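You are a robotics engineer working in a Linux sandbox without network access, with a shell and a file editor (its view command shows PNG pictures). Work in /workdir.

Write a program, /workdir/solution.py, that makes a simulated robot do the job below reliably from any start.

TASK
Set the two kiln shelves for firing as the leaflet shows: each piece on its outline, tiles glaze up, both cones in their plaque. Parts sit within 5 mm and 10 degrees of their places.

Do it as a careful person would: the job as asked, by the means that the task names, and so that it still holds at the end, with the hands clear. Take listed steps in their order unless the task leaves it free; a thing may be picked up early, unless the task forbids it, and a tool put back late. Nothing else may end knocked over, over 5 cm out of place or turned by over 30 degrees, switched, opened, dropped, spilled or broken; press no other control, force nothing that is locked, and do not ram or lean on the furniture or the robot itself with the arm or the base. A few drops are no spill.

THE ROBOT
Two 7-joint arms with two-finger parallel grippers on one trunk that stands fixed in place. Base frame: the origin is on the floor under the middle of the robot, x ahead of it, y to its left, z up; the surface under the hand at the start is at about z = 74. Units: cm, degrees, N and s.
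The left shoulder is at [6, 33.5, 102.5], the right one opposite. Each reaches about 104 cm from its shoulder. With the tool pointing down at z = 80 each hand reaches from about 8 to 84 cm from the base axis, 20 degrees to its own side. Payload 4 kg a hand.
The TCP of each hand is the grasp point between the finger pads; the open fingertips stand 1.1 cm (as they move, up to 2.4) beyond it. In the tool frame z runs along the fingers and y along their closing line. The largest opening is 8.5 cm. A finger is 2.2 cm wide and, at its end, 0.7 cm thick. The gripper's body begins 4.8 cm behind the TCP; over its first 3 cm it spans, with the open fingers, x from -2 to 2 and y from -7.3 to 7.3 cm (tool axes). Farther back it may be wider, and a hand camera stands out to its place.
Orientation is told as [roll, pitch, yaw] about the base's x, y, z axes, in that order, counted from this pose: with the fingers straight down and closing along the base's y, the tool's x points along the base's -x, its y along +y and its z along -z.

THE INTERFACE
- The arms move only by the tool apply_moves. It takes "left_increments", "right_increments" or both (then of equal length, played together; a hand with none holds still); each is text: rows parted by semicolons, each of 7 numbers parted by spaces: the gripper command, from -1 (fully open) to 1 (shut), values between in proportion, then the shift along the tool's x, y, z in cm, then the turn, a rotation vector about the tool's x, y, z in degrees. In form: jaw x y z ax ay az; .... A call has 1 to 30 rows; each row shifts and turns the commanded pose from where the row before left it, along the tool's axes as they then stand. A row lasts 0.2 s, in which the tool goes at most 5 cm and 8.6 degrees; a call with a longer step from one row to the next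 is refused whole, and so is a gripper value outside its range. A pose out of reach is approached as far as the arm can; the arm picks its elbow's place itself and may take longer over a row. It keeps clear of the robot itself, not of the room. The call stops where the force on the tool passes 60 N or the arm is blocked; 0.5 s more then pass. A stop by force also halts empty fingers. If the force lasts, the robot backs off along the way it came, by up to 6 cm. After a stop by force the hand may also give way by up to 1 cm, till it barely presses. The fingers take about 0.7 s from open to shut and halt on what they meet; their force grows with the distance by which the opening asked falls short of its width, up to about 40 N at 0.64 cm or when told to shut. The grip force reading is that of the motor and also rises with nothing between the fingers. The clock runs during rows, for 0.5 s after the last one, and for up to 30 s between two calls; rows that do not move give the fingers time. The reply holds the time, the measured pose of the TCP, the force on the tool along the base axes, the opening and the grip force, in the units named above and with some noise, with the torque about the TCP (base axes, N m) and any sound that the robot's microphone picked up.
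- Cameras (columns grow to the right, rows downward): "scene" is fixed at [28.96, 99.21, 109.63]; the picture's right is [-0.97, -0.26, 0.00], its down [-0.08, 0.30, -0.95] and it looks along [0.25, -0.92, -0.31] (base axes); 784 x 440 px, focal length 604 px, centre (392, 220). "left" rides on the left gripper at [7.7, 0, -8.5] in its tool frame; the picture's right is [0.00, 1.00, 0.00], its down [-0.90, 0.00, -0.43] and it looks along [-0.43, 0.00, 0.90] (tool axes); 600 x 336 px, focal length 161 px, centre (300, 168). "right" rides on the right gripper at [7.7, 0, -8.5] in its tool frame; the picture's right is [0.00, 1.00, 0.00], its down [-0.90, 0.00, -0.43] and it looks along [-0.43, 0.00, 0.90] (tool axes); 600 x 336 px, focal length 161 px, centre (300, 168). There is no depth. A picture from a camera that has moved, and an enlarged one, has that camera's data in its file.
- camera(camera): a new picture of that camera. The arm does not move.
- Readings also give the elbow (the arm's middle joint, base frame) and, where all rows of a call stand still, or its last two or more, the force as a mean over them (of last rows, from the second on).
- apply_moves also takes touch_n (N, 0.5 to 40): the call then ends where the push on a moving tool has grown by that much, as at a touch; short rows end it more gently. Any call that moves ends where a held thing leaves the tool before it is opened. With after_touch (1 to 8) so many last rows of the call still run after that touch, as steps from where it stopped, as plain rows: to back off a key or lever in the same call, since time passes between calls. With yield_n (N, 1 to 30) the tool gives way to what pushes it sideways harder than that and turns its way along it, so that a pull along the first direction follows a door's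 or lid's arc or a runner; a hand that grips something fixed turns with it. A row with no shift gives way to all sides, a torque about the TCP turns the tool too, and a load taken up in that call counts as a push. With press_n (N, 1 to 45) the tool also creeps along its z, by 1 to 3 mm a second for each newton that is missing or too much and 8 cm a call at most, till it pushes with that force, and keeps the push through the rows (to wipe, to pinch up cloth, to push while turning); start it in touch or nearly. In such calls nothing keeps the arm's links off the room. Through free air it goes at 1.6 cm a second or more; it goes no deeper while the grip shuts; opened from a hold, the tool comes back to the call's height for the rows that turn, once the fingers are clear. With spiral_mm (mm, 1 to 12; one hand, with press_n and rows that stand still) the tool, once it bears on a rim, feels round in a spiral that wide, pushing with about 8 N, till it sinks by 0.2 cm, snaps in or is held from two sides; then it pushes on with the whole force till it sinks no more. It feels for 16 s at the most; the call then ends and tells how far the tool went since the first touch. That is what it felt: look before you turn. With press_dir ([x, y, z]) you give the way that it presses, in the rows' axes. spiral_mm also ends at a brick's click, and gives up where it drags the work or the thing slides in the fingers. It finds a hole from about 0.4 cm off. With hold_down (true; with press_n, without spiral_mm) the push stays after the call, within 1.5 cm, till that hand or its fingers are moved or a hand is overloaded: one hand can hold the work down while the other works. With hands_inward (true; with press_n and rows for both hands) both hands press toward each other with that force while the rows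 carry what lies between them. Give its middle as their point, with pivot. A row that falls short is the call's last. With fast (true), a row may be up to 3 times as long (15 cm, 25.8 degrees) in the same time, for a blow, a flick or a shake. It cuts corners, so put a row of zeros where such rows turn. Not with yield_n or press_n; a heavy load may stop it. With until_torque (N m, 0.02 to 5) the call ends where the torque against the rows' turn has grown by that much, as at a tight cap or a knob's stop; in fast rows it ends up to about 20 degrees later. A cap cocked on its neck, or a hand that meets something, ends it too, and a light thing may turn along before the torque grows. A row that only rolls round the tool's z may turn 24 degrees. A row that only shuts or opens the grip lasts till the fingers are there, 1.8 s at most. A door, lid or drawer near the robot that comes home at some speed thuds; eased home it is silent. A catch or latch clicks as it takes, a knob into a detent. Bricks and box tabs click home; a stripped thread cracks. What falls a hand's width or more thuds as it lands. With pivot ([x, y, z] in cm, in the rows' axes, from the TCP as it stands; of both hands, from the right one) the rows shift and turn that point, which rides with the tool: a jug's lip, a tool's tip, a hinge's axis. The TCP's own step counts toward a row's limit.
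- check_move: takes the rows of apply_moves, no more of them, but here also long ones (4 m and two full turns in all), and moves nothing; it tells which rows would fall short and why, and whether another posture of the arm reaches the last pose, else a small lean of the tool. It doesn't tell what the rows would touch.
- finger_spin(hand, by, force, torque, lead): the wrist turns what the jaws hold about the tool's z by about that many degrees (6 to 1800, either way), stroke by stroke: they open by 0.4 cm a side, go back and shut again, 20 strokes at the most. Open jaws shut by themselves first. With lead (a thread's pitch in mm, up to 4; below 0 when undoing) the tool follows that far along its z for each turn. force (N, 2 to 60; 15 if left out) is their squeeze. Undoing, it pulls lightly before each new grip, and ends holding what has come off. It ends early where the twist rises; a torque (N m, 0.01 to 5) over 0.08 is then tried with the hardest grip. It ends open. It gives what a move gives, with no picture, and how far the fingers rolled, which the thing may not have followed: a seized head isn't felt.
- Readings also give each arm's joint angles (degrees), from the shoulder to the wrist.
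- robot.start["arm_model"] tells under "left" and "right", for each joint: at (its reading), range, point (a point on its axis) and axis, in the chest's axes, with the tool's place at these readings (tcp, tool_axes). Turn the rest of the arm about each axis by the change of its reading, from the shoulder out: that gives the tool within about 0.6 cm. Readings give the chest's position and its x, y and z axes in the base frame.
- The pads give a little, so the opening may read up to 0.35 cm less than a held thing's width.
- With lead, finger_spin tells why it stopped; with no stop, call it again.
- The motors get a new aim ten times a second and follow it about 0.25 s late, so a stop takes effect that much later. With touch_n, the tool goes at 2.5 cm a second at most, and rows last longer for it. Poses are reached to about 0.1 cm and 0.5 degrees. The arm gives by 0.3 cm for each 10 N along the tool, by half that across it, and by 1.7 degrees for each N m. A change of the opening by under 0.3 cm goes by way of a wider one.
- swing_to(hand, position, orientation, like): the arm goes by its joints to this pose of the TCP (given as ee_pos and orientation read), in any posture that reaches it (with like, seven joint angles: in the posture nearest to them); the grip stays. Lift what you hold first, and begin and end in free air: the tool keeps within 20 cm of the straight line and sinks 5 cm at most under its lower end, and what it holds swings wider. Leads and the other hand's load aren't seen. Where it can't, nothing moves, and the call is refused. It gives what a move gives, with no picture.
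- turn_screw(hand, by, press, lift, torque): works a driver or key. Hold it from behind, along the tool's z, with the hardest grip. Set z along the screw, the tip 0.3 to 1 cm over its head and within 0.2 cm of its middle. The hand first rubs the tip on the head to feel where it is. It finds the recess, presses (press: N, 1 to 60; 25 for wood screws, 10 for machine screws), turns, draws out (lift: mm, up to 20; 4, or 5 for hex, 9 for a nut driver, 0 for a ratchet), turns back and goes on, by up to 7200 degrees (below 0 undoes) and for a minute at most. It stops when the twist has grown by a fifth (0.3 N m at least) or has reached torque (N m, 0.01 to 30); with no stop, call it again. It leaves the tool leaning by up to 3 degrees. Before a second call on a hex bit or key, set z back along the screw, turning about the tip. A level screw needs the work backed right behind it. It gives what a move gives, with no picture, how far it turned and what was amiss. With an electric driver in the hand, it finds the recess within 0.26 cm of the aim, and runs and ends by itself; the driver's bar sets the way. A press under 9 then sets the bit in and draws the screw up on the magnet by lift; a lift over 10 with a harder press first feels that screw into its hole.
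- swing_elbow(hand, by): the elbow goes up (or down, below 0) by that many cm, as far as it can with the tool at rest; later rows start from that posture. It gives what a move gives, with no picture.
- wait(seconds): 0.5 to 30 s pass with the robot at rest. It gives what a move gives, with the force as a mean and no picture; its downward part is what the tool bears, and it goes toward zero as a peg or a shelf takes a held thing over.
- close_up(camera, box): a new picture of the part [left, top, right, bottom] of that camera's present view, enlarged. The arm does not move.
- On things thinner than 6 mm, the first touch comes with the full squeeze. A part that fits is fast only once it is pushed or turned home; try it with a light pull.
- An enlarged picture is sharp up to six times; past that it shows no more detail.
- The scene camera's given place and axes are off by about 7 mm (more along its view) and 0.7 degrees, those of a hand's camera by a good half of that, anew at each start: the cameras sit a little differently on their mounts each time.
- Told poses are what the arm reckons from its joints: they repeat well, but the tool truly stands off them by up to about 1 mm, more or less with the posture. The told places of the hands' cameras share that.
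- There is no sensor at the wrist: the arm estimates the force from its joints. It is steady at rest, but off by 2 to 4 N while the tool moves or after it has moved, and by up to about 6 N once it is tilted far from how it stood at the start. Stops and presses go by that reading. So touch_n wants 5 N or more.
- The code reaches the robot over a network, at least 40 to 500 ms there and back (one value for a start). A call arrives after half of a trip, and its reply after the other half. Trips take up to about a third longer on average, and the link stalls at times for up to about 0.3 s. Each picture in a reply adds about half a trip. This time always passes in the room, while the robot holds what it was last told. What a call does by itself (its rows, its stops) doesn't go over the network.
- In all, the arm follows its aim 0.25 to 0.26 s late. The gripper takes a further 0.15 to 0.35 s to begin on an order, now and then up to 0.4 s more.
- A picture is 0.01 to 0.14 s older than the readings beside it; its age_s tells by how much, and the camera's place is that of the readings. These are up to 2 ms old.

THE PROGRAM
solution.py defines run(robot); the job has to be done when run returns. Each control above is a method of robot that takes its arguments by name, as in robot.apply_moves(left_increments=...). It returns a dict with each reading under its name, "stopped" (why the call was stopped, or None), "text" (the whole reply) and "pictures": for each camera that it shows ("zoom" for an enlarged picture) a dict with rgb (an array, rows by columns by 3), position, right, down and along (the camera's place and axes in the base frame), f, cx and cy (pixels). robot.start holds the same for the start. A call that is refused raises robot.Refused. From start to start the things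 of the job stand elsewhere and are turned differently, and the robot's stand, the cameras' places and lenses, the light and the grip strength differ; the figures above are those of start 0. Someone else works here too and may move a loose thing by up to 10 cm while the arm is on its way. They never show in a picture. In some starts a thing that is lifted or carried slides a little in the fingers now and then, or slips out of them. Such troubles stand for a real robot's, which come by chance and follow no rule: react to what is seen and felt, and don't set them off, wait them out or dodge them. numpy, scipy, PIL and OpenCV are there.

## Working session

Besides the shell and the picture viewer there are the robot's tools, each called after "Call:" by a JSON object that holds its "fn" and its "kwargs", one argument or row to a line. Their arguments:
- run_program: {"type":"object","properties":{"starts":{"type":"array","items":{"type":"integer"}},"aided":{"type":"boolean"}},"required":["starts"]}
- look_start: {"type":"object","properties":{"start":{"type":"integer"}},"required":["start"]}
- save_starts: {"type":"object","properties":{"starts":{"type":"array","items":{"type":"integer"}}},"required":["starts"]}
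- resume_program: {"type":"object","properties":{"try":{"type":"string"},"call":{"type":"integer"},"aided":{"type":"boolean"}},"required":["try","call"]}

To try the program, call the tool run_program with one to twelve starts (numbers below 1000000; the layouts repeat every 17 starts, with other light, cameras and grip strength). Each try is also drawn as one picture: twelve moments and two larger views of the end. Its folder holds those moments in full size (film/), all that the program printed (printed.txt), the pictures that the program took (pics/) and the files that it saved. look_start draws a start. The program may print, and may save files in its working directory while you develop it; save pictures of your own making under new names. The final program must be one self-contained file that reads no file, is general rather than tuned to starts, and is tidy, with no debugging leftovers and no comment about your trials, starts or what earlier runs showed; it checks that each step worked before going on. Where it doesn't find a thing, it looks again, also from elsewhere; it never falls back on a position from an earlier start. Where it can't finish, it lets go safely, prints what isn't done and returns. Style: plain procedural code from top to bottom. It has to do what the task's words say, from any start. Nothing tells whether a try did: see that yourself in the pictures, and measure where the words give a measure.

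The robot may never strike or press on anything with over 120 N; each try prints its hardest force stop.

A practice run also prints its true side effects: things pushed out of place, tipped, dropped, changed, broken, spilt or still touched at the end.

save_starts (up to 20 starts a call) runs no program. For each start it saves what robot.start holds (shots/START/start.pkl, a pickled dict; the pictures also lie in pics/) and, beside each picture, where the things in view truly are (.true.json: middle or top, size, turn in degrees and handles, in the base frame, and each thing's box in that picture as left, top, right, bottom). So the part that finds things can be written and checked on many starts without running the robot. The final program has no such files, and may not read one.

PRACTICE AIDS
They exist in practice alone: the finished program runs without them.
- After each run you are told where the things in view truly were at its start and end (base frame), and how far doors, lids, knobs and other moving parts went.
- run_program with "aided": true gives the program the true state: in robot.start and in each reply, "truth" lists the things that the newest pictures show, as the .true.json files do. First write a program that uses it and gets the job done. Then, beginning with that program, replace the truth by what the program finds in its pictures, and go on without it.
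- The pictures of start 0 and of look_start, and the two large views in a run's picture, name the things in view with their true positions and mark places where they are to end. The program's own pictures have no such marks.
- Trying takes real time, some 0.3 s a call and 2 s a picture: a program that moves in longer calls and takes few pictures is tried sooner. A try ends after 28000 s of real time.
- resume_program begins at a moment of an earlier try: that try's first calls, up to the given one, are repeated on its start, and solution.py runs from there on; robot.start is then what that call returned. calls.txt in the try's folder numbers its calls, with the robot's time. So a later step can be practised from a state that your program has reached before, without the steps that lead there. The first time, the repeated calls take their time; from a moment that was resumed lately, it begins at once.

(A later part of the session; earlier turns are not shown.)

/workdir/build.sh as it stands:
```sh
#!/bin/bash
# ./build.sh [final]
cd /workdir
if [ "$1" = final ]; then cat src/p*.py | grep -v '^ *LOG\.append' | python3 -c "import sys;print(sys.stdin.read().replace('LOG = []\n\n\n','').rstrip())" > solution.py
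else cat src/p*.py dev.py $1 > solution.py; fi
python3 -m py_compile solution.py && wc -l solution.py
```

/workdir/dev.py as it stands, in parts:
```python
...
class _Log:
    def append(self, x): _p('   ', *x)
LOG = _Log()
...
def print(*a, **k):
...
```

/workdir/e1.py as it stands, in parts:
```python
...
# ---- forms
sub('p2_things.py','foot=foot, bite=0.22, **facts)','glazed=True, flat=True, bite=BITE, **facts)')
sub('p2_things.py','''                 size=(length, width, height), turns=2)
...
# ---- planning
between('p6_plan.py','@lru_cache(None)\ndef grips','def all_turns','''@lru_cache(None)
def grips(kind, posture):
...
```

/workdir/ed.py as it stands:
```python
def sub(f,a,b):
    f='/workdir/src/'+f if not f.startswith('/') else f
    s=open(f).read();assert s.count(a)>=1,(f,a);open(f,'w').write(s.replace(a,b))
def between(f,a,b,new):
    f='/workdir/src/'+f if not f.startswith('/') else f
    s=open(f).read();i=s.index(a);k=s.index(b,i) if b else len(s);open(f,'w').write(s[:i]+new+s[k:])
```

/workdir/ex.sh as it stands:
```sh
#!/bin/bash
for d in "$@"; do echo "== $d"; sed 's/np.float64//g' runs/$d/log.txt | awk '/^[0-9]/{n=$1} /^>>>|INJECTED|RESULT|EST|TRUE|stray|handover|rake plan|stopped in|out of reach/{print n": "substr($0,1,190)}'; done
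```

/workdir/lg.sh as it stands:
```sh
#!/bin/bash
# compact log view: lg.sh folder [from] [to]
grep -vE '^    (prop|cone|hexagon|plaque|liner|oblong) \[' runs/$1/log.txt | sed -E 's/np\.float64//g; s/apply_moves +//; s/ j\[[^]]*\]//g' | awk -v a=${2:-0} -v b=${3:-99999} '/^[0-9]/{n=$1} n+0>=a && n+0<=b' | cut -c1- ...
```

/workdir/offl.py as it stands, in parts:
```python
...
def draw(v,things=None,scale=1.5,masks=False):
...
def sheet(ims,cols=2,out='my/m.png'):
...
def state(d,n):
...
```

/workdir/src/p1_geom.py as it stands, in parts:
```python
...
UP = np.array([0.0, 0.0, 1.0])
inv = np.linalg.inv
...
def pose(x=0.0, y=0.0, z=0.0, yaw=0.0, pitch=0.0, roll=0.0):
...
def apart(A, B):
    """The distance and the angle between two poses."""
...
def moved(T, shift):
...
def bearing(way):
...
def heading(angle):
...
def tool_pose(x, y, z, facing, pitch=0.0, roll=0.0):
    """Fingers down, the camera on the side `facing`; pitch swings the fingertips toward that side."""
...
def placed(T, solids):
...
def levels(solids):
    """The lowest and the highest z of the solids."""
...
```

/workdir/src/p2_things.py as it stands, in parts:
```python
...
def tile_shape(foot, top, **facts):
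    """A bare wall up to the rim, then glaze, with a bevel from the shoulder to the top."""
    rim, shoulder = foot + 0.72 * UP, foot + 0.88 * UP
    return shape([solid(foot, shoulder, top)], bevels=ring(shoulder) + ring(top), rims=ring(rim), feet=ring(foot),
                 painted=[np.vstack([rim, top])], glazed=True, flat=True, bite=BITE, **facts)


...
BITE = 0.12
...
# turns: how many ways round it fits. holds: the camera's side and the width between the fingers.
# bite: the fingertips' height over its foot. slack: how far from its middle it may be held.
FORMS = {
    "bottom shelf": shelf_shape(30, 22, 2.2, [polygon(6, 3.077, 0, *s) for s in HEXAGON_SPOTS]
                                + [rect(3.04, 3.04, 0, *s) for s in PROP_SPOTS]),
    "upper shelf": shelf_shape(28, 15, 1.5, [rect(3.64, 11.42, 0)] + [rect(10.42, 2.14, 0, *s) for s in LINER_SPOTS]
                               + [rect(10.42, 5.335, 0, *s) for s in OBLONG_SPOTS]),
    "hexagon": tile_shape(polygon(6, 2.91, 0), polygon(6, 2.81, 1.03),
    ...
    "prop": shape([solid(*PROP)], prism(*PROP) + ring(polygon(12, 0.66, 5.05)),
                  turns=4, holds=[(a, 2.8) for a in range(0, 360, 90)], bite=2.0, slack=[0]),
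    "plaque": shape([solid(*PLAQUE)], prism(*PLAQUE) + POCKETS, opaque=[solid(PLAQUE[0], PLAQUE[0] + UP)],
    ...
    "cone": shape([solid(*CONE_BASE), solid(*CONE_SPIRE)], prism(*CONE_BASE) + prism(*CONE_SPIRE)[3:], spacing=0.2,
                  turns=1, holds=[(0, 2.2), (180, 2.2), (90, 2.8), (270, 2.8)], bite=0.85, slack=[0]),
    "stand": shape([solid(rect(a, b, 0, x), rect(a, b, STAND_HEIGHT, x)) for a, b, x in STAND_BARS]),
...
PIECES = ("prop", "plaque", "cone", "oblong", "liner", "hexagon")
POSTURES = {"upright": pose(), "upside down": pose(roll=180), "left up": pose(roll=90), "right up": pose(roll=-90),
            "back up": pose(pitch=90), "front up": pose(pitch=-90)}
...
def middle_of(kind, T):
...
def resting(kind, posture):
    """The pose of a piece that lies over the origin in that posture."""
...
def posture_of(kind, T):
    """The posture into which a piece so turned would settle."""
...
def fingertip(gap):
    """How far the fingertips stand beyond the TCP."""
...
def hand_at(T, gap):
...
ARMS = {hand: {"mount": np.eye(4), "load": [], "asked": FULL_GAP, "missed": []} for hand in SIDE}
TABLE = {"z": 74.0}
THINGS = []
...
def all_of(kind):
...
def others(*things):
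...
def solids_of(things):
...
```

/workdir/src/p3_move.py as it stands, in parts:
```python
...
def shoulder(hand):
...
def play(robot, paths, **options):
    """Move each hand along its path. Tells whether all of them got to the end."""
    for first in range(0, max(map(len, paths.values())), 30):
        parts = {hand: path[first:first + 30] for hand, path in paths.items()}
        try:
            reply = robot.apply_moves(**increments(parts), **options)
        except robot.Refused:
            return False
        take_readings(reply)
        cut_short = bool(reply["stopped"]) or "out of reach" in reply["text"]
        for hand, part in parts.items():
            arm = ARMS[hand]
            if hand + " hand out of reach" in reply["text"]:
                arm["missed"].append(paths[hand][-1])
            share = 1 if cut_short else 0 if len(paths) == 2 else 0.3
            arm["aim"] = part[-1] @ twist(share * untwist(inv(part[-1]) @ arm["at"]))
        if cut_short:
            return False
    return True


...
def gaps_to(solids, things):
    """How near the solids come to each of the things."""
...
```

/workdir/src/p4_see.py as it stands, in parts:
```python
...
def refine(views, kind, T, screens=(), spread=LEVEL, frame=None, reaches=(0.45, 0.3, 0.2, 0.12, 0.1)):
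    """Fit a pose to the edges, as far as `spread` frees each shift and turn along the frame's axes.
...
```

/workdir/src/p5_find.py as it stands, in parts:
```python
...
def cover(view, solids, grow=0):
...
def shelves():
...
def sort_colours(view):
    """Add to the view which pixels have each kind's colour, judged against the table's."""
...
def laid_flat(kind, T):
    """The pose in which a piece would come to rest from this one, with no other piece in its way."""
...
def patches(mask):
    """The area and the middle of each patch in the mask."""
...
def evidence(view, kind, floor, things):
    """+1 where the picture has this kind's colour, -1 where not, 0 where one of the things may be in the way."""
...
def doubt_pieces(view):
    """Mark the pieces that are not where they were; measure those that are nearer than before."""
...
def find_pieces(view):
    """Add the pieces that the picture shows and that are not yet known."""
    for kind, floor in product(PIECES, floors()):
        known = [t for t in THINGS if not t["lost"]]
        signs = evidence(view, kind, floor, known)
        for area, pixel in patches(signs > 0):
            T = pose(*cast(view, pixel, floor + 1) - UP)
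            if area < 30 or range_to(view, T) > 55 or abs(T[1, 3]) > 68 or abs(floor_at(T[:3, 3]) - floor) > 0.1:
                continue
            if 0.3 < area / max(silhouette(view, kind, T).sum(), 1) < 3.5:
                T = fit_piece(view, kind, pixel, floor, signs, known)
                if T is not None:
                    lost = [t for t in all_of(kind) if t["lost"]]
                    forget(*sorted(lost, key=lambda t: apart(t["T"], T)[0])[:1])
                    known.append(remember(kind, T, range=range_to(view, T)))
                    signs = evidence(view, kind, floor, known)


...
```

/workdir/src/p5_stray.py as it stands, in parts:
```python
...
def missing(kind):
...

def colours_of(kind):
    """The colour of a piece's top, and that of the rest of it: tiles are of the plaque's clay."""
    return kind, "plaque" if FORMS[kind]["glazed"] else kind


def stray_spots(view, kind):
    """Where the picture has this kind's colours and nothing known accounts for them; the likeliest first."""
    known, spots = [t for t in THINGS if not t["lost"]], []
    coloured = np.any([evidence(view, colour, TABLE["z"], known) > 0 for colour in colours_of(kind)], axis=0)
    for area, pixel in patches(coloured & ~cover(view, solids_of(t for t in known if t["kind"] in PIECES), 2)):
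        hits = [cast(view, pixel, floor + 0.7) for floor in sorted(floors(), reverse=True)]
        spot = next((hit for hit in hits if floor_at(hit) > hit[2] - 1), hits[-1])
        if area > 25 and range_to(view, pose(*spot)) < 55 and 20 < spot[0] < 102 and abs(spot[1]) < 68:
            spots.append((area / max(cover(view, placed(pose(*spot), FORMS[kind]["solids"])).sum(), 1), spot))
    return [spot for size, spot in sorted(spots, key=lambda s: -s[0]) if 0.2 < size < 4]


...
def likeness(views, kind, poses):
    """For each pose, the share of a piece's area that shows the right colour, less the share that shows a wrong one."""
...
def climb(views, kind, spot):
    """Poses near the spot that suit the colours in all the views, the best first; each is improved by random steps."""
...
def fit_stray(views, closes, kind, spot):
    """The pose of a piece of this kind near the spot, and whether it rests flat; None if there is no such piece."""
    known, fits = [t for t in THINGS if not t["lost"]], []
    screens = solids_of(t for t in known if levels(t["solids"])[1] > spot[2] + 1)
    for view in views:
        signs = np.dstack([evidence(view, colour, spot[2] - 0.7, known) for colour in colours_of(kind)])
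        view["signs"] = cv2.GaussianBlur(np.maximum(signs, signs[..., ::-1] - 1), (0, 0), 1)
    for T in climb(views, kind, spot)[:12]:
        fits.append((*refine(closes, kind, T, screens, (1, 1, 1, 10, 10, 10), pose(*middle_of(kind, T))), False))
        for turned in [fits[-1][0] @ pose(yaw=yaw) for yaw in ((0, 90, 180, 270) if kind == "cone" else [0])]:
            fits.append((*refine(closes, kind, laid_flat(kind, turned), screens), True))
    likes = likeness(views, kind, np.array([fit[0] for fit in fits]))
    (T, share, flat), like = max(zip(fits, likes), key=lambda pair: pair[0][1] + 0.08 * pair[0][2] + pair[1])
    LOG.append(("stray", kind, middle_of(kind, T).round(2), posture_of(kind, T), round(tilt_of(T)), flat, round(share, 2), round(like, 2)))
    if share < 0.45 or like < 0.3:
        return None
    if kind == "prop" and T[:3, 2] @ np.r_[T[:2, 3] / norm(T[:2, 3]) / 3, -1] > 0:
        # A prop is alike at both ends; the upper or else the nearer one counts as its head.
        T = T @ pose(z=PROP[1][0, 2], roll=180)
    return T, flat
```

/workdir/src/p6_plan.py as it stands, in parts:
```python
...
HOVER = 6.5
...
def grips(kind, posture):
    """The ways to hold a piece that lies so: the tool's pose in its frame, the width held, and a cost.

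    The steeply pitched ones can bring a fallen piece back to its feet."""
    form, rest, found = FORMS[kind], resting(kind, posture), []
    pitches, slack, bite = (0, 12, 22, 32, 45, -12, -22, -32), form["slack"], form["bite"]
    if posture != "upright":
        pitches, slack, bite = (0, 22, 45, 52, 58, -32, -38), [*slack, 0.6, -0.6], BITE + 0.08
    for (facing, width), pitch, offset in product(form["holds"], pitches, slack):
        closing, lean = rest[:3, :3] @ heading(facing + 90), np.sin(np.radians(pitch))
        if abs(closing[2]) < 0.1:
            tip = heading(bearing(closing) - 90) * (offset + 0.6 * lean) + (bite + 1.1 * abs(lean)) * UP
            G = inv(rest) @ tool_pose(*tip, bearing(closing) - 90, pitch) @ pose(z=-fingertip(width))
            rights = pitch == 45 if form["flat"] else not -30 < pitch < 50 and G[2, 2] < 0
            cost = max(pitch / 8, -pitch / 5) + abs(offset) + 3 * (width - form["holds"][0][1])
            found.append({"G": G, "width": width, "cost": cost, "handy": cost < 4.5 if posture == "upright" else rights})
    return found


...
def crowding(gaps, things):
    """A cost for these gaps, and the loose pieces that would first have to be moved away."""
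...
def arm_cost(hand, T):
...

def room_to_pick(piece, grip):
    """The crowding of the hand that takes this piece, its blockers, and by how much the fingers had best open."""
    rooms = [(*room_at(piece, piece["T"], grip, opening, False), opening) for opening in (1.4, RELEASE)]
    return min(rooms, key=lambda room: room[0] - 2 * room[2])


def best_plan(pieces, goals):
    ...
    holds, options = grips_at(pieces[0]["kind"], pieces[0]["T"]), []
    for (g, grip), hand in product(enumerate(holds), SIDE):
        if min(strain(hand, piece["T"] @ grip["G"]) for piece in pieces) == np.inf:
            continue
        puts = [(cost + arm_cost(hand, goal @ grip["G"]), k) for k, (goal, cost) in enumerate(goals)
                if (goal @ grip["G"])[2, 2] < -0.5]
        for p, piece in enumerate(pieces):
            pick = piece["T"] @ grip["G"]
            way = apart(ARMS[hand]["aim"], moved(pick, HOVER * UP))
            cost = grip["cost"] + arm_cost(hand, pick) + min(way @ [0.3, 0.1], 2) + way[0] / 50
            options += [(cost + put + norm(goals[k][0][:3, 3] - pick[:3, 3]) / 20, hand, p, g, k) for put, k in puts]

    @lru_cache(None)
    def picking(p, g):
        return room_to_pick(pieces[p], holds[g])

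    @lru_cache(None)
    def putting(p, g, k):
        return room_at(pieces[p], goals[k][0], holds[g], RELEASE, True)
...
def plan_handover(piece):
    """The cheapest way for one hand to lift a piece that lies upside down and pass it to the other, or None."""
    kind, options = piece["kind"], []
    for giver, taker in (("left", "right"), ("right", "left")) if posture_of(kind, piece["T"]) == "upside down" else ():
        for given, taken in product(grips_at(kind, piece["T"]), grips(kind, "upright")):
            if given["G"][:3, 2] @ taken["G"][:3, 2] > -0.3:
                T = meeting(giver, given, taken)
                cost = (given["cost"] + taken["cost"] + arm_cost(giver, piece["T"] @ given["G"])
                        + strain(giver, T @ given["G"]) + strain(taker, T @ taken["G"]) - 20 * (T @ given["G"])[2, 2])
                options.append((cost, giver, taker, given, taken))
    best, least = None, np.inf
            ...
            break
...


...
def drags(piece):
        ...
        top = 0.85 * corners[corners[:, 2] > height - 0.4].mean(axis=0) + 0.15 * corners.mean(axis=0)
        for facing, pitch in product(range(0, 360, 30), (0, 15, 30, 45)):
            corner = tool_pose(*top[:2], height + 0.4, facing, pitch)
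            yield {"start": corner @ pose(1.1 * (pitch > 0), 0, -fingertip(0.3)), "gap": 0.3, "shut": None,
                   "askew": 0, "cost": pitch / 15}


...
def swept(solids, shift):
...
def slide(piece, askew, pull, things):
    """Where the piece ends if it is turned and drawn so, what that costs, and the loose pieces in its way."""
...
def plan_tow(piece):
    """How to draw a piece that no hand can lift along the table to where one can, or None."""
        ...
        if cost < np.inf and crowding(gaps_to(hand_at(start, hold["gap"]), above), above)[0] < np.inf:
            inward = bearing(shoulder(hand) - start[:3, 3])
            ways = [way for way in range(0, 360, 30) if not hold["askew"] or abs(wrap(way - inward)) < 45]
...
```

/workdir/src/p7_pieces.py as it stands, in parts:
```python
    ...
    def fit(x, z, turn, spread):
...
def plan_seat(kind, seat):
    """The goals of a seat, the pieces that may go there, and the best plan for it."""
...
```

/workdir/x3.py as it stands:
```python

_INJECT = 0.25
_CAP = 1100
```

```bash
cd /workdir; ./lg.sh 032_start8 352 372 170; ./lg.sh 032_start9 68 74 330
```

```text
352 close_up right   
    measure plaque [33.57 -9.3  75.16] [0.03 0.04 1.  ]
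  plan 0.02s plaque 1 None
  handover plan 0.28s right [-2.9, 0.0, -1.6, 180.0, 32.0, -180.0] [0.8, 0.0, 2.6, 0.0, 45.0, 0.0] 31.2 []
353 735.5 right n6 [34.98, -11.77, 76.78] [-0.1, -32.1, 119.7] gap 4.81 F[-2.5, 1.2, 0.8]  
354 737.6 right n3 [34.98, -11.8, 76.69] [-0.1, -32.1, 119.8] gap 3.40 F[-2.2, 1.3, 0.3]  
355 744.9 right n30 [52.01, 0.09, 95.99] [-0.1, 51.5, -90.1] gap 3.40 F[-1.5, 1.2, -2.0]  
356 746.0 right n1 [51.98, 0.05, 95.94] [-0.1, 51.5, -90.1] gap 3.40 F[-1.5, -0.2, -2.2]  
357 close_up right   
    in hand plaque [-0.05  0.01 -0.05 -0.01 -0.11 -0.07] 0.94 1.74
358 751.3 left n18 [52.0, 16.69, 95.76] [0.0, -51.6, -90.1] gap 4.43 F[-0.3, -0.2, 1.0]  
359 752.8 left n3 [52.0, 8.67, 95.77] [0.1, -51.5, -90.2] gap 4.43 F[0.5, 1.1, 0.4]  
360 756.6 left n3 [51.97, 3.64, 91.59] [0.0, -51.6, -90.1] gap 4.43 F[-0.6, 0.8, 0.2]  
361 758.6 left n3 [51.98, 3.66, 91.62] [0.2, -51.6, -90.2] gap 3.40 F[-0.4, 1.1, 0.2]  
362 760.5 right n3 [52.02, 0.02, 95.94] [-0.1, 51.5, -90.1] gap 4.41 F[-1.1, -0.1, -1.0]  
363 763.0 right n7 [52.03, -13.14, 100.02] [-0.1, 51.5, -90.1] gap 4.43 F[-1.4, 1.0, -0.6]  
364 swing_elbow  766.4  
365 771.1 right n18 [45.06, -62.09, 98.01] [0.2, -0.1, -179.7] gap 4.41 F[-1.5, -0.4, 0.8]  
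366 778.5 left n30 [37.09, -16.42, 91.62] [-0.1, 25.9, 78.0] gap 3.40 F[-1.2, -1.0, 0.1]  
367 781.6 left n11 [33.37, -21.4, 78.3] [0.2, 44.9, 30.0] gap 3.40 F[-0.8, 0.1, 1.4]  
368 783.4 left n2 [33.37, -21.43, 76.68] [0.0, 45.0, 29.9] gap 3.40 F[-1.0, 1.1, 3.7]  
369 785.5 left n3 [33.37, -21.39, 76.58] [0.0, 45.0, 29.9] gap 3.99 F[-0.3, 1.0, 1.7]  
370 787.0 left n3 [33.35, -21.39, 83.06] [0.0, 45.0, 29.8] gap 3.99 F[-0.2, 0.0, 1.3]  
371 swing_elbow  788.9  
372 795.7 left n28 [44.77, 62.05, 98.06] [-0.2, -0.2, -179.7] gap 3.99 F[-0.6, -0.9, 0.1]  
68 camera right   
    measure hexagon [ 37.   -15.74  73.93] [0.05 0.09 0.81]
69 close_up right   
    measure hexagon [ 37.02 -15.74  73.93] [0.02 0.24 0.98]
  plan 0.05s hexagon 1 ('right', [37.0, -15.7, 73.9], [-0.0, 0.0, 2.2, 60.0, -0.0, 0.0], 1.4, [56.6, -2.9, 76.1], (2.1), [])
70 122.2 right n6 [36.96, -15.82, 76.14] [0.0, -0.1, -126.8] gap 6.47 F[-0.4, 0.4, 2.5]  
71 124.0 right n3 [37.01, -15.81, 76.17] [0.0, -0.1, -126.8] gap 5.12 F[-0.5, -0.1, 1.8]  
72 126.0 right n11 [44.71, -10.68, 81.72] [0.2, 0.2, -112.0] gap 3.88 F[-0.3, -1.2, 0.2] stopped in row 7 (right hand): the held thing left the tool; the commanded pose is now the measured one ['stopped in row 7 (right hand): the held thing left the tool; the commanded pose is now the measured one']
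>>> The hexagon slipped out of the fingers; looking for it.
73 127.8 right n3 [44.42, -10.8, 81.62] [0.1, 0.1, -112.1] gap 5.72 F[0.7, -1.5, -0.6]  
74 129.0 right n3 [44.52, -10.77, 88.21] [0.1, 0.1, -112.1] gap 5.67 F[1.0, 0.0, -1.8]  
```

```bash
cd /workdir; ./lg.sh 032_start11 390 412 190 | cut -c1-190; echo ......; ./lg.sh 032_start14 379 400 190;  echo ......; ./lg.sh 032_start9 244 275 190 | grep -v "^[0-9]* [0-9.]* \(left\|right\)" | tail -22; grep THINGS runs/032_start9/log.txt | tail -1 | tr ';' '\n' | grep prop
```

```text
390 close_up left   
    stray plaque [63.81 27.42 74.59] upside down 179 False 0.88 0.94
  plan 0.03s plaque 1 None
  handover plan 0.74s right [3.4, 0.0, -1.3, 180.0, -52.0, -180.0] [-1.3, -0.0, 2.7, 180.0, 22.0, 0.0] 30.7 []
  plan 0.02s plaque 1 None
  handover plan 0.68s right [3.4, 0.0, -1.3, 180.0, -52.0, -180.0] [-1.3, -0.0, 2.7, 180.0, 22.0, 0.0] 30.7 []
391 771.2 left n16 [45.05, 62.01, 97.83] [0.0, 0.0, 179.9] gap 8.51 F[0.2, -0.2, -1.2]  
392 777.4 right n24 [64.38, 24.06, 82.87] [-1.3, 52.0, -82.8] gap 4.79 F[2.1, 1.0, 1.1]  
393 camera right   
394 close_up right   
    measure plaque [64.07 27.32 75.19] [0.27 0.43 1.  ]
  plan 0.02s plaque 1 None
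  handover plan 0.56s left [-0.8, 0.0, -1.4, 180.0, -45.0, -180.0] [2.9, 0.0, 2.7, 180.0, 32.0, 0.0] 29.8 []
395 swing_elbow  781.2  
396 787.8 right n26 [45.03, -62.09, 97.94] [0.0, 0.1, 179.9] gap 4.79 F[1.5, -0.3, -0.3]  
397 793.6 left n20 [63.96, 28.1, 83.06] [-1.0, 45.1, -83.0] gap 4.84 F[2.2, -1.2, -0.7]  
398 camera left   
399 close_up left   
    measure plaque [63.92 27.43 75.19] [0.19 0.3  1.  ]
  plan 0.02s plaque 1 None
  handover plan 0.70s right [3.4, 0.0, -1.3, 180.0, -52.0, -180.0] [-1.3, -0.0, 2.7, 180.0, 22.0, 0.0] 30.6 []
400 swing_elbow  798.6  
401 804.2 left n22 [44.97, 61.99, 97.84] [-0.1, 0.2, 179.9] gap 4.84 F[0.8, -1.6, 0.8]  
402 810.5 right n24 [64.42, 24.13, 82.9] [-1.0, 51.8, -82.6] gap 4.79 F[0.8, 0.6, 1.1]  
403 camera right   
404 close_up right   
    measure plaque [64.03 27.34 75.19] [0.14 0.26 1.  ]
  plan 0.02s plaque 1 None
  handover plan 0.56s left [-0.8, 0.0, -1.4, 180.0, -45.0, -180.0] [2.9, 0.0, 2.7, 180.0, 32.0, 0.0] 30.0 []
405 819.1 right n26 [45.03, -62.03, 97.8] [-0.1, -0.1, -179.8] gap 4.79 F[1.9, 0.1, -0.3]  
406 swing_elbow  821.1  
407 826.3 left n20 [63.94, 28.11, 83.13] [-0.9, 45.0, -82.8] gap 4.84 F[1.2, -1.8, -1.8]  
408 camera left   
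409 close_up left   
    measure plaque [63.93 27.43 75.19] [0.13 0.22 1.  ]
  plan 0.02s plaque 1 None
  handover plan 0.68s right [3.4, 0.0, -1.3, 180.0, -52.0, -180.0] [-1.3, -0.0, 2.7, 180.0, 22.0, 0.0] 30.6 []
  plan 0.02s plaque 1 None
  handover plan 0.70s right [3.4, 0.0, -1.3, 180.0, -52.0, -180.0] [-1.3, -0.0, 2.7, 180.0, 22.0, 0.0] 30.6 []
  plan 0.02s plaque 1 None
  handover plan 0.68s right [3.4, 0.0, -1.3, 180.0, -52.0, -180.0] [-1.3, -0.0, 2.7, 180.0, 22.0, 0.0] 30.6 []
410 swing_elbow  831.8  
411 837.4 left n22 [45.0, 62.03, 97.79] [0.2, 0.1, 179.8] gap 4.84 F[-1.1, -1.5, -0.7]  
412 843.7 right n24 [64.57, 24.06, 82.87] [-0.9, 51.8, -82.6] gap 4.79 F[1.0, 2.1, 0.7]  
......
379 close_up right   
    stray cone [38.92 -1.71 74.98] upside down 180 True 0.86 0.52
  plan 0.03s cone 1 None
  plan 0.35s cone 1 ('right', [38.9, -1.7, 75.9], [0.0, 0.0, -0.7, 180.0, -0.0, 180.0], 1.4, [34.0, 3.0, 75.9], (62.8), [])
380 754.1 right n14 [38.93, -1.69, 83.07] [-0.1, 0.1, -79.3] gap 3.65 F[-0.5, 0.3, 0.1]  
381 camera right   
382 close_up right   
    measure cone [38.94 -1.72 75.94] [0.02 0.62 0.93]
  plan 0.38s cone 1 ('right', [38.9, -1.7, 75.9], [0.0, 0.0, -0.7, 180.0, -0.0, 180.0], 1.4, [34.0, 3.0, 75.9], (60.7), [])
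383 759.9 right n6 [38.93, -1.73, 76.62] [-0.1, 0.1, -78.9] gap 3.65 F[-0.8, 0.0, 1.9]  
384 762.0 right n3 [38.94, -1.72, 76.65] [-0.1, 0.1, -78.9] gap 2.20 F[-0.6, 0.3, 1.6]  
385 765.1 right n10 [34.01, 2.99, 78.43] [0.3, 0.1, -120.1] gap 2.20 F[0.9, -1.6, -0.9]  
386 close_up right   
    gain 0.12
    in hand cone [ 0.   -0.02  0.01 -0.   -0.04 -0.  ] 0.64 1.18
387 767.7 right n2 [34.01, 2.96, 77.84] [0.3, 0.1, -120.1] gap 2.20 F[0.8, -0.9, 0.2]  
388 769.7 right n5 [34.04, 2.99, 76.65] [-0.4, 0.0, -120.1] gap 2.20 F[0.1, 0.2, 2.0]  
    lowered to [ 0.04 -0.01 -0.01]
389 771.4 right n3 [33.98, 3.07, 76.65] [-0.4, 0.0, -119.6] gap 2.81 F[0.5, -0.3, 2.0]  
390 773.0 right n3 [34.0, 3.04, 83.22] [-0.4, 0.1, -119.6] gap 2.81 F[0.4, -0.3, -1.1]  
391 camera right   
392 close_up right   
    measure cone [33.93  3.08 75.94] [0.11 0.73 0.93]
  plan 0.02s cone 1 None
  plan 0.30s cone 1 ('right', [33.9, 3.1, 75.9], [0.0, 0.0, -0.7, 180.0, -0.0, 180.0], 1.4, [34.0, 3.0, 75.9], (60.1), [])
393 777.5 right n5 [33.96, 3.09, 83.07] [-0.2, -0.1, -119.1] gap 3.61 F[0.2, -0.7, 0.6]  
394 camera right   
395 close_up right   
    measure cone [33.93  3.07 75.94] [0.01 0.01 0.93]
  plan 0.31s cone 1 ('right', [33.9, 3.1, 75.9], [0.0, 0.0, -0.7, 180.0, -0.0, 180.0], 1.4, [34.0, 3.0, 75.9], (60.1), [])
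396 783.4 right n6 [33.88, 3.03, 76.64] [-0.2, -0.2, -119.1] gap 3.57 F[-0.3, -0.1, 1.1]  
397 785.3 right n3 [33.89, 3.05, 76.68] [-0.2, -0.1, -119.1] gap 2.20 F[-0.1, 0.1, 1.0]  
398 787.2 right n5 [34.0, 3.04, 78.4] [0.2, -0.2, -120.0] gap 2.20 F[0.1, 1.2, 0.6]  
399 close_up right   
    gain 0.03
    in hand cone [ 0.07 -0.02  0.01  0.   -0.01 -0.03] 0.65 1.22
400 789.7 right n2 [34.04, 2.92, 77.86] [-0.2, 0.1, -120.0] gap 2.20 F[-0.6, 1.2, 0.6]  
......
  plan 0.04s prop 2 ('left', [75.4, 5.4, 73.9], [-0.7, 0.0, 4.6, 0.0, 22.0, 0.0], 1.4, [51.4, -20.6, 76.1], (8.2), [])
261 camera left   
262 close_up left   
    measure prop [75.46  5.43 73.93] [0.09 2.14 1.  ]
  plan 0.01s prop 1 ('left', [75.5, 5.4, 73.9], [-0.7, 0.0, 4.6, 0.0, 22.0, 0.0], 1.4, [51.4, -20.6, 76.1], (5.1), [])
266 close_up left   
    gain 0.04
    in hand prop [-0.01  0.09  0.02 -0.01 -0.01 -0.04] 0.97 1.65
267 camera left   
    measure bottom shelf [56.85 -8.75 73.93] [0.07 0.44 1.  ]
    lowered to [-0.03 -0.05  0.21]
272 camera left   
    measure prop [ 51.4  -20.58  76.13] [0.01 1.76 0.87]
273 close_up left   
    measure prop [ 51.4  -20.56  76.13] [0.02 1.97 0.98]
    measure bottom shelf [56.85 -8.8  73.93] [0.05 0.01 0.9 ]
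    seat prop 2 [0.07 0.22]
  plan 0.05s prop 1 None
  plan 0.05s prop 1 None
  plan 0.27s prop 1 None
  rake plan 0.30s None
274 swing_elbow  422.9  
 prop [51.3  3.  76.1] 90 s0
 prop [69.9 -0.1 73.9] 55
 prop [62.3  3.  76.1] 90 s1
 prop [ 51.4 -20.6  76.1] -89 s2
```

```bash
cd /workdir; ./lg.sh 032_start12 70 82 170; cat > t15.py <<'EOF'
from offl import *
import os
ims=[]
for d,n0 in (('032_start12',72),('032_start12',105),('032_start12',138),('032_start10',309)):
    n=next(k for k in range(n0,n0+12) if os.path.exists(f'runs/{d}/st{k:03d}.pkl'))
    v=sort_colours(state('runs/'+d,n));doubt_pieces(v)
    kind='prop' if n0==309 else 'hexagon'
    print(d,n,[s.round(1) for s in stray_spots(v,kind)],missing(kind))
    ims+=[draw(v,scale=1.3),draw(v,[],1.3,True)]
sheet(ims)
EOF
python3 t15.py
```

```text
70 121.2 right n6 [45.26, -58.56, 76.16] [-0.1, 0.1, 120.2] gap 6.48 F[-1.0, -0.9, 0.4]  
71 123.0 right n3 [45.27, -58.56, 76.19] [-0.2, 0.0, 120.2] gap 5.08 F[-0.9, -0.7, 0.7]  
INJECTED DROP at row 3 of 17
72 127.1 right n17 [55.6, -22.58, 80.21] [0.1, -0.2, -150.6] gap 3.89 F[-2.4, -0.7, 1.6]  
>>> The hexagon slipped out of the fingers; looking for it.
73 128.7 right n3 [55.6, -22.59, 80.21] [0.1, -0.1, -150.6] gap 5.67 F[-2.5, -0.7, 1.6]  
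74 129.9 right n3 [55.6, -22.65, 86.71] [0.1, -0.1, -150.6] gap 5.67 F[-0.8, -0.8, 1.2]  
75 132.7 right n11 [45.71, -39.77, 91.66] [0.0, 11.9, 170.9] gap 8.53 F[0.1, 0.4, 0.1]  
76 camera right   
77 134.9 right n7 [45.84, -46.11, 86.14] [0.1, 11.9, 162.7] gap 8.53 F[0.4, -1.5, 0.6]  
78 camera right   
79 close_up right   
80 137.2 right n7 [36.23, -49.86, 86.99] [-0.1, 0.1, 151.3] gap 8.53 F[-0.1, -0.9, 1.8]  
81 camera right   
82 close_up right   
032_start12 76 [array([ 46.3, -55.5,  74.7])] True
032_start12 109 [array([ 55.1, -58.8,  74.7])] True
032_start12 142 [array([ 72.4, -37.4,  74.7])] True
032_start10 313 [] True
```

```bash
cd /workdir; python3 - <<'EOF'
from ed import *
sub('p5_stray.py','''    coloured = np.any([evidence(view, colour, TABLE["z"], known) > 0 for colour in colours_of(kind)], axis=0)
    for area, pixel in patches(coloured & ~cover(view, solids_of(t for t in known if t["kind"] in PIECES), 2)):
''','''    coloured = {colour: evidence(view, colour, TABLE["z"], known) > 0 for colour in PIECES}
    coloured["plaque"] &= ~cover(view, solids_of(t for t in known if t["kind"] in PIECES), 2)
    for area, pixel in patches(np.logical_or(*(coloured[colour] for colour in colours_of(kind)))):
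''')
between('p5_stray.py','''    for T in climb(views, kind, spot)[:12]:''','''    LOG.append(("stray"''','''    poses = climb(views, kind, spot)[:8]
    fits = [(*refine(closes, kind, T, screens, (1, 1, 1, 10, 10, 10), pose(*middle_of(kind, T))), False) for T in poses]
    flats = [laid_flat(kind, fit[0]) for fit in fits]
    ground = flats[0] @ inv(resting(kind, posture_of(kind, flats[0])))
    flats += [ground @ pose(yaw=yaw) @ resting(kind, posture) for posture, yaw in product(POSTURES, (0, 90, 180, 270))]
    fits += [(*refine(closes, kind, T, screens), True) for T in flats if likeness(views, kind, T[None])[0] > 0.2]
    fits = [fit for fit in fits if levels(placed(fit[0], FORMS[kind]["solids"]))[0] > TABLE["z"] - 0.4]
    if not fits:
        return None
    likes = likeness(views, kind, np.array([fit[0] for fit in fits]))
    # An upright plaque has all the edges of one that lies upside down, and those of its pockets too.
    merits = [share + 0.08 * flat + 0.27 * (kind == "plaque" and T[2, 2] > 0.5) for T, share, flat in fits] + likes
    (T, share, flat), like = fits[merits.argmax()], likes[merits.argmax()]
''')
sub('p5_stray.py','known, fits = [t for t in THINGS if not t["lost"]], []\n    screens','known = [t for t in THINGS if not t["lost"]]\n    screens')
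sub('p6_plan.py','''def room_to_pick(''','''def pick_cost(hand, T):
    """The cost for the arm of picking at this pose; least if the hand already hovers over it."""
    way = apart(ARMS[hand]["aim"], moved(T, HOVER * UP))
    return arm_cost(hand, T) + min(way @ [0.4, 0.12], 3) + way[0] / 50


def room_to_pick(''')
sub('p6_plan.py','''            way = apart(ARMS[hand]["aim"], moved(pick, HOVER * UP))
            cost = grip["cost"] + arm_cost(hand, pick) + min(way @ [0.3, 0.1], 2) + way[0] / 50
''','''            cost = grip["cost"] + pick_cost(hand, pick)
''')
sub('p6_plan.py','''taken["cost"] + arm_cost(giver, piece["T"] @ given["G"])''','''taken["cost"] + pick_cost(giver, piece["T"] @ given["G"])''')
sub('p6_plan.py','''    pitches, slack, bite = (0, 12, 22, 32, 45, -12, -22, -32), form["slack"], form["bite"]
    if posture != "upright":
        pitches, slack, bite = (0, 22, 45, 52, 58, -32, -38), [*slack, 0.6, -0.6], BITE + 0.08
    for (facing, width), pitch, offset in product(form["holds"], pitches, slack):
''','''    pitches, slack, bites = (0, 12, 22, 32, 45, -12, -22, -32), form["slack"], form["bites"]
    if posture != "upright":
        pitches, slack, bites = (0, 22, 45, 52, 58, -32, -38), [*slack, 0.6, -0.6], [BITE + 0.08]
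    for (facing, width), pitch, offset, bite in product(form["holds"], pitches, slack, bites):
''')
sub('p6_plan.py','''+ 3 * (width - form["holds"][0][1])''','''+ 3 * (width - form["holds"][0][1] + bite - bites[0])''')
sub('p2_things.py','bite=BITE','bites=[BITE]');sub('p2_things.py','bite=2.0','bites=[2.0, 3.0]');sub('p2_things.py','bite=0.85','bites=[0.85]')
sub('p2_things.py',"# bite: the fingertips' height over","# bites: the fingertips' height over")
sub('p6_plan.py','''        for facing, pitch in product(range(0, 360, 30), (0, 15, 30, 45)):
            corner = tool_pose(*top[:2], height + 0.4, facing, pitch)
            yield {"start": corner @ pose(1.1 * (pitch > 0), 0, -fingertip(0.3)), "gap": 0.3, "shut": None,
                   "askew": 0, "cost": pitch / 15}
''','''        for facing, (pitch, aside) in product(range(0, 360, 30), ((0, 0), (0, 1), (15, 1.1), (30, 1.1), (45, 1.1))):
            start = tool_pose(*top[:2], height + 0.4, facing, pitch) @ pose(aside, 0, -fingertip(0.3))
            yield {"start": start, "gap": 0.3, "shut": None, "askew": 0, "cost": pitch / 15 + 2 * aside}
''')
between('p6_plan.py','''            inward = bearing(shoulder(hand)''',None,'''            for way, length in product(range(0, 360, 30), (2, 4, 7, 11, 16)):
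                pull, key = heading(way) * length, (hold["askew"], way, length)
                if key not in slides:
                    slides[key] = slide(piece, hold["askew"], pull, above)
                end, onward, blockers = slides[key]
                if onward < np.inf:
                    options.append({**hold, "hand": hand, "pull": pull, "end": end, "blockers": blockers,
                                    "sites": [start[:3, 3], end[:3, 3]], "cost": cost + onward})
    best, least = None, np.inf
    for plan in sorted(options, key=lambda plan: plan["cost"])[:1000]:
        cost = plan["cost"] + arm_cost(plan["hand"], moved(plan["start"], plan["pull"])) if plan["cost"] < least else np.inf
        if cost < least:
            near, blockers = crowding(gaps_to(swept(hand_at(plan["start"], plan["gap"]), plan["pull"]), above), above)
            if cost + near < least:
                best, least = {**plan, "blockers": plan["blockers"] + blockers, "cost": cost + near}, cost + near
    return best


''')
EOF
cat > t16.py <<'EOF'
from offl import *
import os
def sts(d,a,b): return [k for k in range(a,b+1) if os.path.exists(f'runs/{d}/st{k:03d}.pkl')]
for d,n,kind in (('032_start8',384,'plaque'),('032_start8',417,'plaque'),('032_start8',588,'plaque'),('032_start8',316,'plaque'),('032_start14',379,'cone'),('032_start11',390,'plaque'),('031_start0',104,'cone'),('032_start10',70,'hexagon'),('032_start13',402,'cone'),('031_start3',124,'prop')):
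    ks=sts(d,n-16,n)[-7:];v=sort_colours(state('runs/'+d,ks[0]));doubt_pieces(v);sp=stray_spots(v,kind)
    vs=[state('runs/'+d,k) for k in ks[1:]];t=time.time();LOG.clear()
    fit_stray([sort_colours(v) for v in vs[::2]],vs[1::2],kind,sp[0]);print(d,n,len(sp),LOG[-1],round(time.time()-t,1))
v=sort_colours(state('runs/032_start10',313));doubt_pieces(v);print(stray_spots(v,'prop'))
v=state('runs/032_start9',273);p=[p for p in all_of('prop') if p['T'][0,3]>69][0]
r=plan_seat('prop',3)[2];print(r and (r['hand'],r['cost'],r['blockers']))
t=time.time();r=plan_tow(p);print(r and (r['hand'],r['cost'],r['pull'],r['askew']),time.time()-t)
EOF
python3 t16.py | sed 's/np.float64//g'
```

```text
032_start8 384 1 ('stray', 'plaque', array([ 34.17, -20.85,  74.56]), 'upside down', 180, True, (0.96), (0.93)) 3.4
032_start8 417 1 ('stray', 'plaque', array([34.01, -9.09, 74.56]), 'upright', 0, True, (0.85), (0.94)) 3.3
032_start8 588 1 ('stray', 'plaque', array([ 34.02, -20.92,  74.56]), 'upside down', 180, True, (0.98), (0.93)) 3.2
032_start8 316 1 ('stray', 'plaque', array([57.04, 24.46, 78.1 ]), 'upright', 0, False, (0.82), (0.33)) 2.8
032_start14 379 1 ('stray', 'cone', array([38.93, -1.73, 74.98]), 'upright', 0, True, (0.84), (0.53)) 5.6
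032_start11 390 1 ('stray', 'plaque', array([63.81, 27.45, 74.56]), 'upright', 1, False, (0.81), (0.94)) 3.1
031_start0 104 1 ('stray', 'cone', array([ 33.95, -12.07,  75.37]), 'back up', 90, True, (0.92), (0.63)) 5.8
032_start10 70 2 ('stray', 'hexagon', array([ 48.87, -25.48,  75.65]), 'upright', 31, False, (0.92), (0.71)) 2.9
032_start13 402 1 ('stray', 'cone', array([57.37, 13.47, 75.01]), 'left up', 90, True, (0.96), (0.62)) 5.8
031_start3 124 1 ('stray', 'prop', array([32.69, 32.98, 76.53]), 'upright', 0, True, (0.79), (0.39)) 2.9
[]
('right', (4.475222906049224), [])
('left', (9.045017074450193), array([3.5       , 6.06217783, 0.        ]), 14) 2.3462629318237305
```

```bash
cd /workdir; cat > t15.py <<'EOF'
from offl import *
import os
ims=[]
for n in (313,315,317,319,321,323,325,327,329):
    if not os.path.exists(f'runs/032_start10/st{n:03d}.pkl'): continue
    v=sort_colours(state('runs/032_start10',n));doubt_pieces(v)
    print(n,[s.round(1) for s in stray_spots(v,'prop')],missing('prop'),[(t['kind'],t['seat']) for t in THINGS if t['lost']])
    if len(ims)<4: ims+=[draw(v,scale=1.3),draw(v,[],1.3,True)]
sheet(ims)
EOF
python3 t15.py
```

```text
313 [] True []
325 [] True []
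327 [] True []
329 [] True []
```

View /workdir/my/m.png

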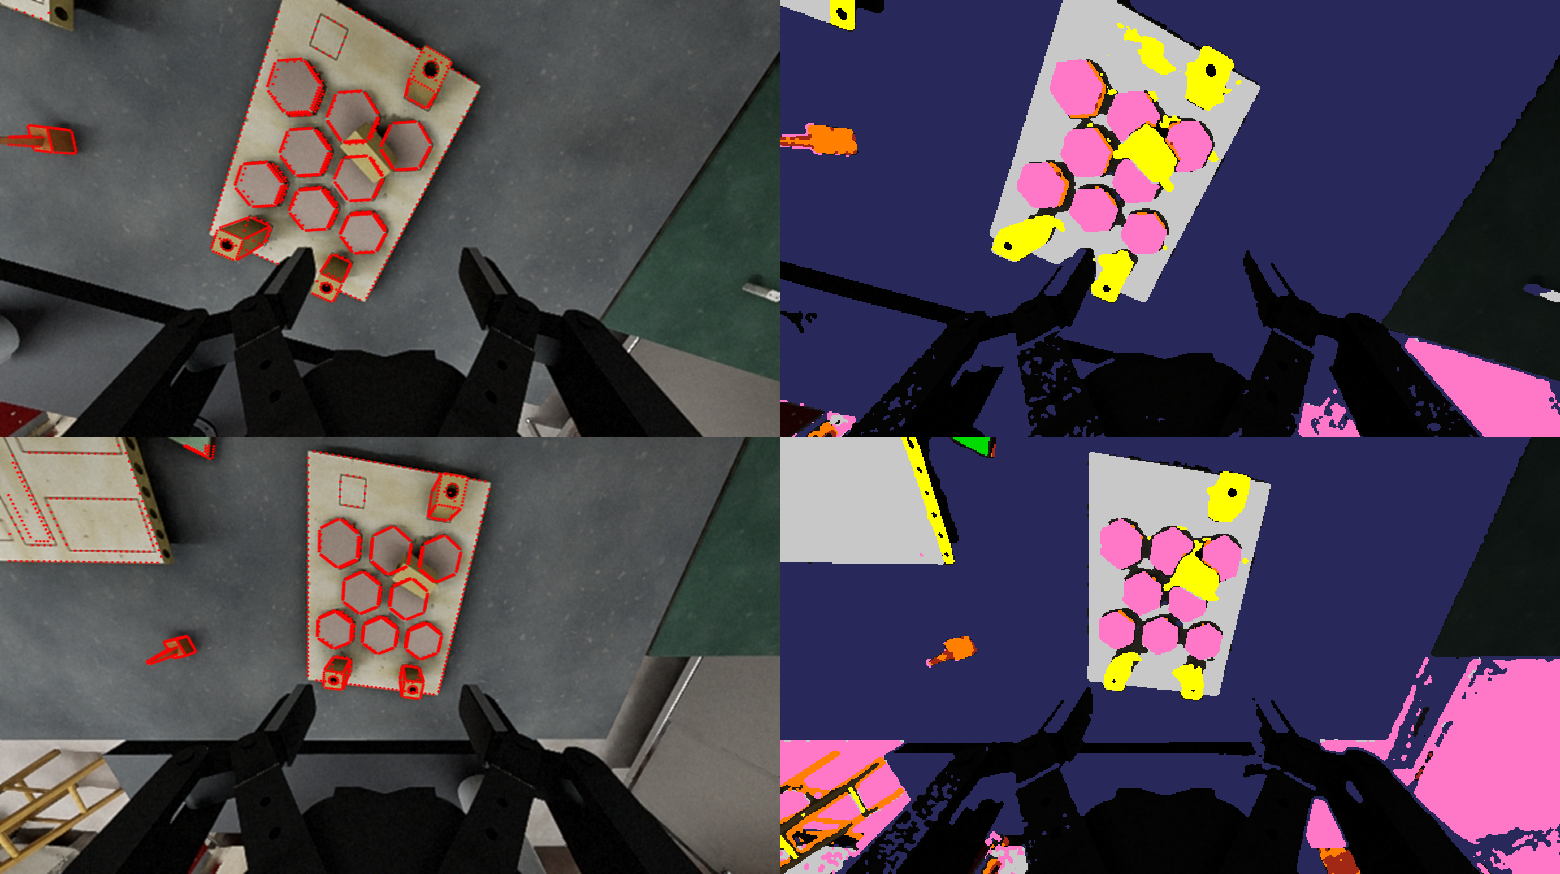

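```bash
cd /workdir; python3 - <<'EOF'
from ed import *
sub('p5_stray.py','''def stray_spots(view, kind):
    """Where the picture has this kind's colours and nothing known accounts for them; the likeliest first."""
    known, spots = [t for t in THINGS if not t["lost"]], []
    coloured = {colour: evidence(view, colour, TABLE["z"], known) > 0 for colour in PIECES}
    coloured["plaque"] &= ~cover(view, solids_of(t for t in known if t["kind"] in PIECES), 2)
    for area, pixel in patches(np.logical_or(*(coloured[colour] for colour in colours_of(kind)))):
''','''def stray_signs(view, kind):
    """The evidence for the two colours of a piece, wherever it may lie; the walls of known tiles count for nothing."""
    known = [t for t in others(*shelves()) if not t["lost"]]
    tiles = cover(view, solids_of(t for t in known if FORMS[t["kind"]]["glazed"]), 2)
    return np.dstack([evidence(view, colour, TABLE["z"], known) * ~(tiles & (colour == "plaque"))
                      for colour in (kind, "plaque" if FORMS[kind]["glazed"] else kind)])


def stray_spots(view, kind):
    """Where the picture has this kind's colours and nothing known accounts for them; the likeliest first."""
    spots = []
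    for area, pixel in patches(stray_signs(view, kind).max(axis=2) > 0):
''')
between('p5_stray.py','def colours_of(','def stray_signs(','')
sub('p5_stray.py','''    """The evidence for the two colours of a piece, wherever it may lie; the walls of known tiles count for nothing."""''','''    """The evidence for the colour of a piece's top and for that of the rest. Tiles are of the plaque's clay."""''')
sub('p5_stray.py','''    known = [t for t in THINGS if not t["lost"]]
    screens = solids_of(t for t in known if levels(t["solids"])[1] > spot[2] + 1)
''','''    screens = solids_of(t for t in THINGS if not t["lost"] and levels(t["solids"])[1] > spot[2] + 1)
''')
sub('p5_stray.py','''np.dstack([evidence(view, colour, spot[2] - 0.7, known) for colour in colours_of(kind)])''','''stray_signs(view, kind)''')
sub('p5_stray.py','''    return T, flat
''','''    return (laid_flat(kind, T), True) if flat or np.all(apart(T, laid_flat(kind, T)) < (0.15, 2.5)) else (T, False)
''')
EOF
python3 t16.py | sed 's/np.float64//g'; python3 t15.py; sed -n '/^def fit_stray/,$p' src/p5_stray.py
```

```text
032_start8 384 1 ('stray', 'plaque', array([ 34.17, -20.85,  74.56]), 'upside down', 180, True, (0.96), (0.93)) 3.4
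032_start8 417 1 ('stray', 'plaque', array([34.01, -9.09, 74.56]), 'upright', 0, True, (0.85), (0.94)) 3.3
032_start8 588 1 ('stray', 'plaque', array([ 34.02, -20.92,  74.56]), 'upside down', 180, True, (0.98), (0.93)) 3.5
032_start8 316 1 ('stray', 'plaque', array([57.04, 24.46, 78.1 ]), 'upright', 0, False, (0.82), (0.33)) 2.6
032_start14 379 3 ('stray', 'cone', array([38.93, -1.73, 74.98]), 'upright', 0, True, (0.84), (0.53)) 5.7
032_start11 390 1 ('stray', 'plaque', array([63.81, 27.45, 74.55]), 'upright', 1, False, (0.79), (0.94)) 3.2
031_start0 104 1 ('stray', 'cone', array([ 33.95, -12.07,  75.37]), 'back up', 90, True, (0.92), (0.63)) 5.8
032_start10 70 2 ('stray', 'hexagon', array([ 48.87, -25.48,  75.67]), 'upright', 31, False, (0.92), (0.77)) 2.9
032_start13 402 2 ('stray', 'cone', array([57.37, 13.47, 75.01]), 'left up', 90, True, (0.96), (0.62)) 6.0
031_start3 124 1 ('stray', 'prop', array([32.69, 32.98, 76.53]), 'upright', 0, True, (0.79), (0.39)) 3.0
[array([ 50.56528454, -16.1421018 ,  76.849426  ]), array([ 60.28458624, -13.25368685,  76.849426  ])]
('right', (4.475222906049224), [])
('left', (9.045017074450193), array([3.5       , 6.06217783, 0.        ]), 14) 2.5125958919525146
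313 [array([ 50.6, -16.1,  76.8]), array([ 60.3, -13.3,  76.8])] True []
325 [array([ 50.5, -16.5,  76.8])] True []
327 [] True []
329 [] True []
def fit_stray(views, closes, kind, spot):
    """The pose of a piece of this kind near the spot, and whether it rests flat; None if there is no such piece."""
    screens = solids_of(t for t in THINGS if not t["lost"] and levels(t["solids"])[1] > spot[2] + 1)
    for view in views:
        signs = stray_signs(view, kind)
        view["signs"] = cv2.GaussianBlur(np.maximum(signs, signs[..., ::-1] - 1), (0, 0), 1)
    poses = climb(views, kind, spot)[:8]
    fits = [(*refine(closes, kind, T, screens, (1, 1, 1, 10, 10, 10), pose(*middle_of(kind, T))), False) for T in poses]
    flats = [laid_flat(kind, fit[0]) for fit in fits]
    ground = flats[0] @ inv(resting(kind, posture_of(kind, flats[0])))
    flats += [ground @ pose(yaw=yaw) @ resting(kind, posture) for posture, yaw in product(POSTURES, (0, 90, 180, 270))]
    fits += [(*refine(closes, kind, T, screens), True) for T in flats if likeness(views, kind, T[None])[0] > 0.2]
    fits = [fit for fit in fits if levels(placed(fit[0], FORMS[kind]["solids"]))[0] > TABLE["z"] - 0.4]
    if not fits:
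        return None
    likes = likeness(views, kind, np.array([fit[0] for fit in fits]))
    # An upright plaque has all the edges of one that lies upside down, and those of its pockets too.
    merits = [share + 0.08 * flat + 0.27 * (kind == "plaque" and T[2, 2] > 0.5) for T, share, flat in fits] + likes
    (T, share, flat), like = fits[merits.argmax()], likes[merits.argmax()]
    LOG.append(("stray", kind, middle_of(kind, T).round(2), posture_of(kind, T), round(tilt_of(T)), flat, round(share, 2), round(like, 2)))
    if share < 0.45 or like < 0.3:
        return None
    if kind == "prop" and T[:3, 2] @ np.r_[T[:2, 3] / norm(T[:2, 3]) / 3, -1] > 0:
        # A prop is alike at both ends; the upper or else the nearer one counts as its head.
        T = T @ pose(z=PROP[1][0, 2], roll=180)
    return (laid_flat(kind, T), True) if flat or np.all(apart(T, laid_flat(kind, T)) < (0.15, 2.5)) else (T, False)
```

```bash
cd /workdir; python3 - <<'EOF'
from ed import *
sub('p5_stray.py','if share < 0.45 or like < 0.3:','if share < 0.55 or like < 0.2:')
EOF
grep -h -B1 "held thing left" runs/0[0-3]*/log.txt | grep -v "^--" | sed -E 's/F\[.*stopped in/ /; s/apply_moves//' | cut -c1-110 | tail -30; printf '\n_INJECT = 0.25\n_CAP = 900\n' > x3.py; ./build.sh x3.py; cp -r src src_bak_033; nproc
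```

```text
122   201.5 right n3 [84.75, -37.56, 76.51] [0.2, 22.0, -162.3] gap 5.11 F[1.2, 1.2, 1.4] j[-5, 69, 7, 45, -20
123   203.4 right n15 [77.24, -30.17, 80.67] [-0.9, 22.2, 177.0] gap 3.88   row 7 (right hand): the held thing
289   481.1 left n3 [84.69, 42.99, 76.63] [-0.1, 44.6, 124.2] gap 1.89 F[-1.1, 0.2, -0.4] j[-26, 85, -22, 22, 
290   483.6 left n26 [83.95, 42.04, 93.34] [0.2, 44.9, 124.1] gap 0.75   row 6 (left hand): the held thing lef
107   199.6 right n3 [74.86, -29.32, 76.47] [-0.2, 11.9, -168.0] gap 5.08 F[0.6, 1.0, 2.0] j[5, 60, 7, 64, -11
108   202.5 right n12 [53.57, -12.85, 81.96] [-0.4, 11.7, 154.6] gap 3.88   row 11 (right hand): the held thin
306   526.0 left n3 [64.2, 3.57, 76.46] [0.1, 12.1, 83.7] gap 5.12 F[-0.3, -0.2, 0.8] j[17, 61, -10, 61, -4, 5
307   528.1 left n9 [62.3, -2.93, 87.12] [0.3, 12.3, 86.1] gap 3.88   row 7 (left hand): the held thing left t
313   670.7 left n3 [67.03, 22.69, 76.32] [-0.2, -0.1, 125.9] gap 5.07 F[-0.3, -0.1, 1.1] j[9, 58, -2, 66, 2, 
314   674.0 left n14 [48.74, 3.35, 88.5] [0.5, 0.0, 168.6] gap 3.86   row 12 (left hand): the held thing left 
322   690.4 left n3 [63.65, 35.97, 76.36] [-0.1, -0.2, 140.5] gap 5.07 F[-0.1, -1.1, 1.8] j[-1, 53, 4, 77, -3,
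323   693.8 left n16 [50.03, 10.6, 88.46] [0.1, 0.1, 167.9] gap 3.86   row 12 (left hand): the held thing left
464   757.6 left n6 [78.17, 26.46, 77.67] [-0.1, 30.6, 149.9] gap 0.00 F[3.1, -1.7, 5.1] j[-3, 57, -3, 75, -33
465   758.6 left n3 [78.24, 26.72, 80.09] [-0.2, 30.7, 150.1] gap 0.19   row 3 (left hand): the held thing lef
71   124.0 right n3 [37.01, -15.81, 76.17] [0.0, -0.1, -126.8] gap 5.12 F[-0.5, -0.1, 1.8] j[30, 36, 2, 124, -
72   126.0 right n11 [44.71, -10.68, 81.72] [0.2, 0.2, -112.0] gap 3.88   row 7 (right hand): the held thing l
2042 solution.py
2
```

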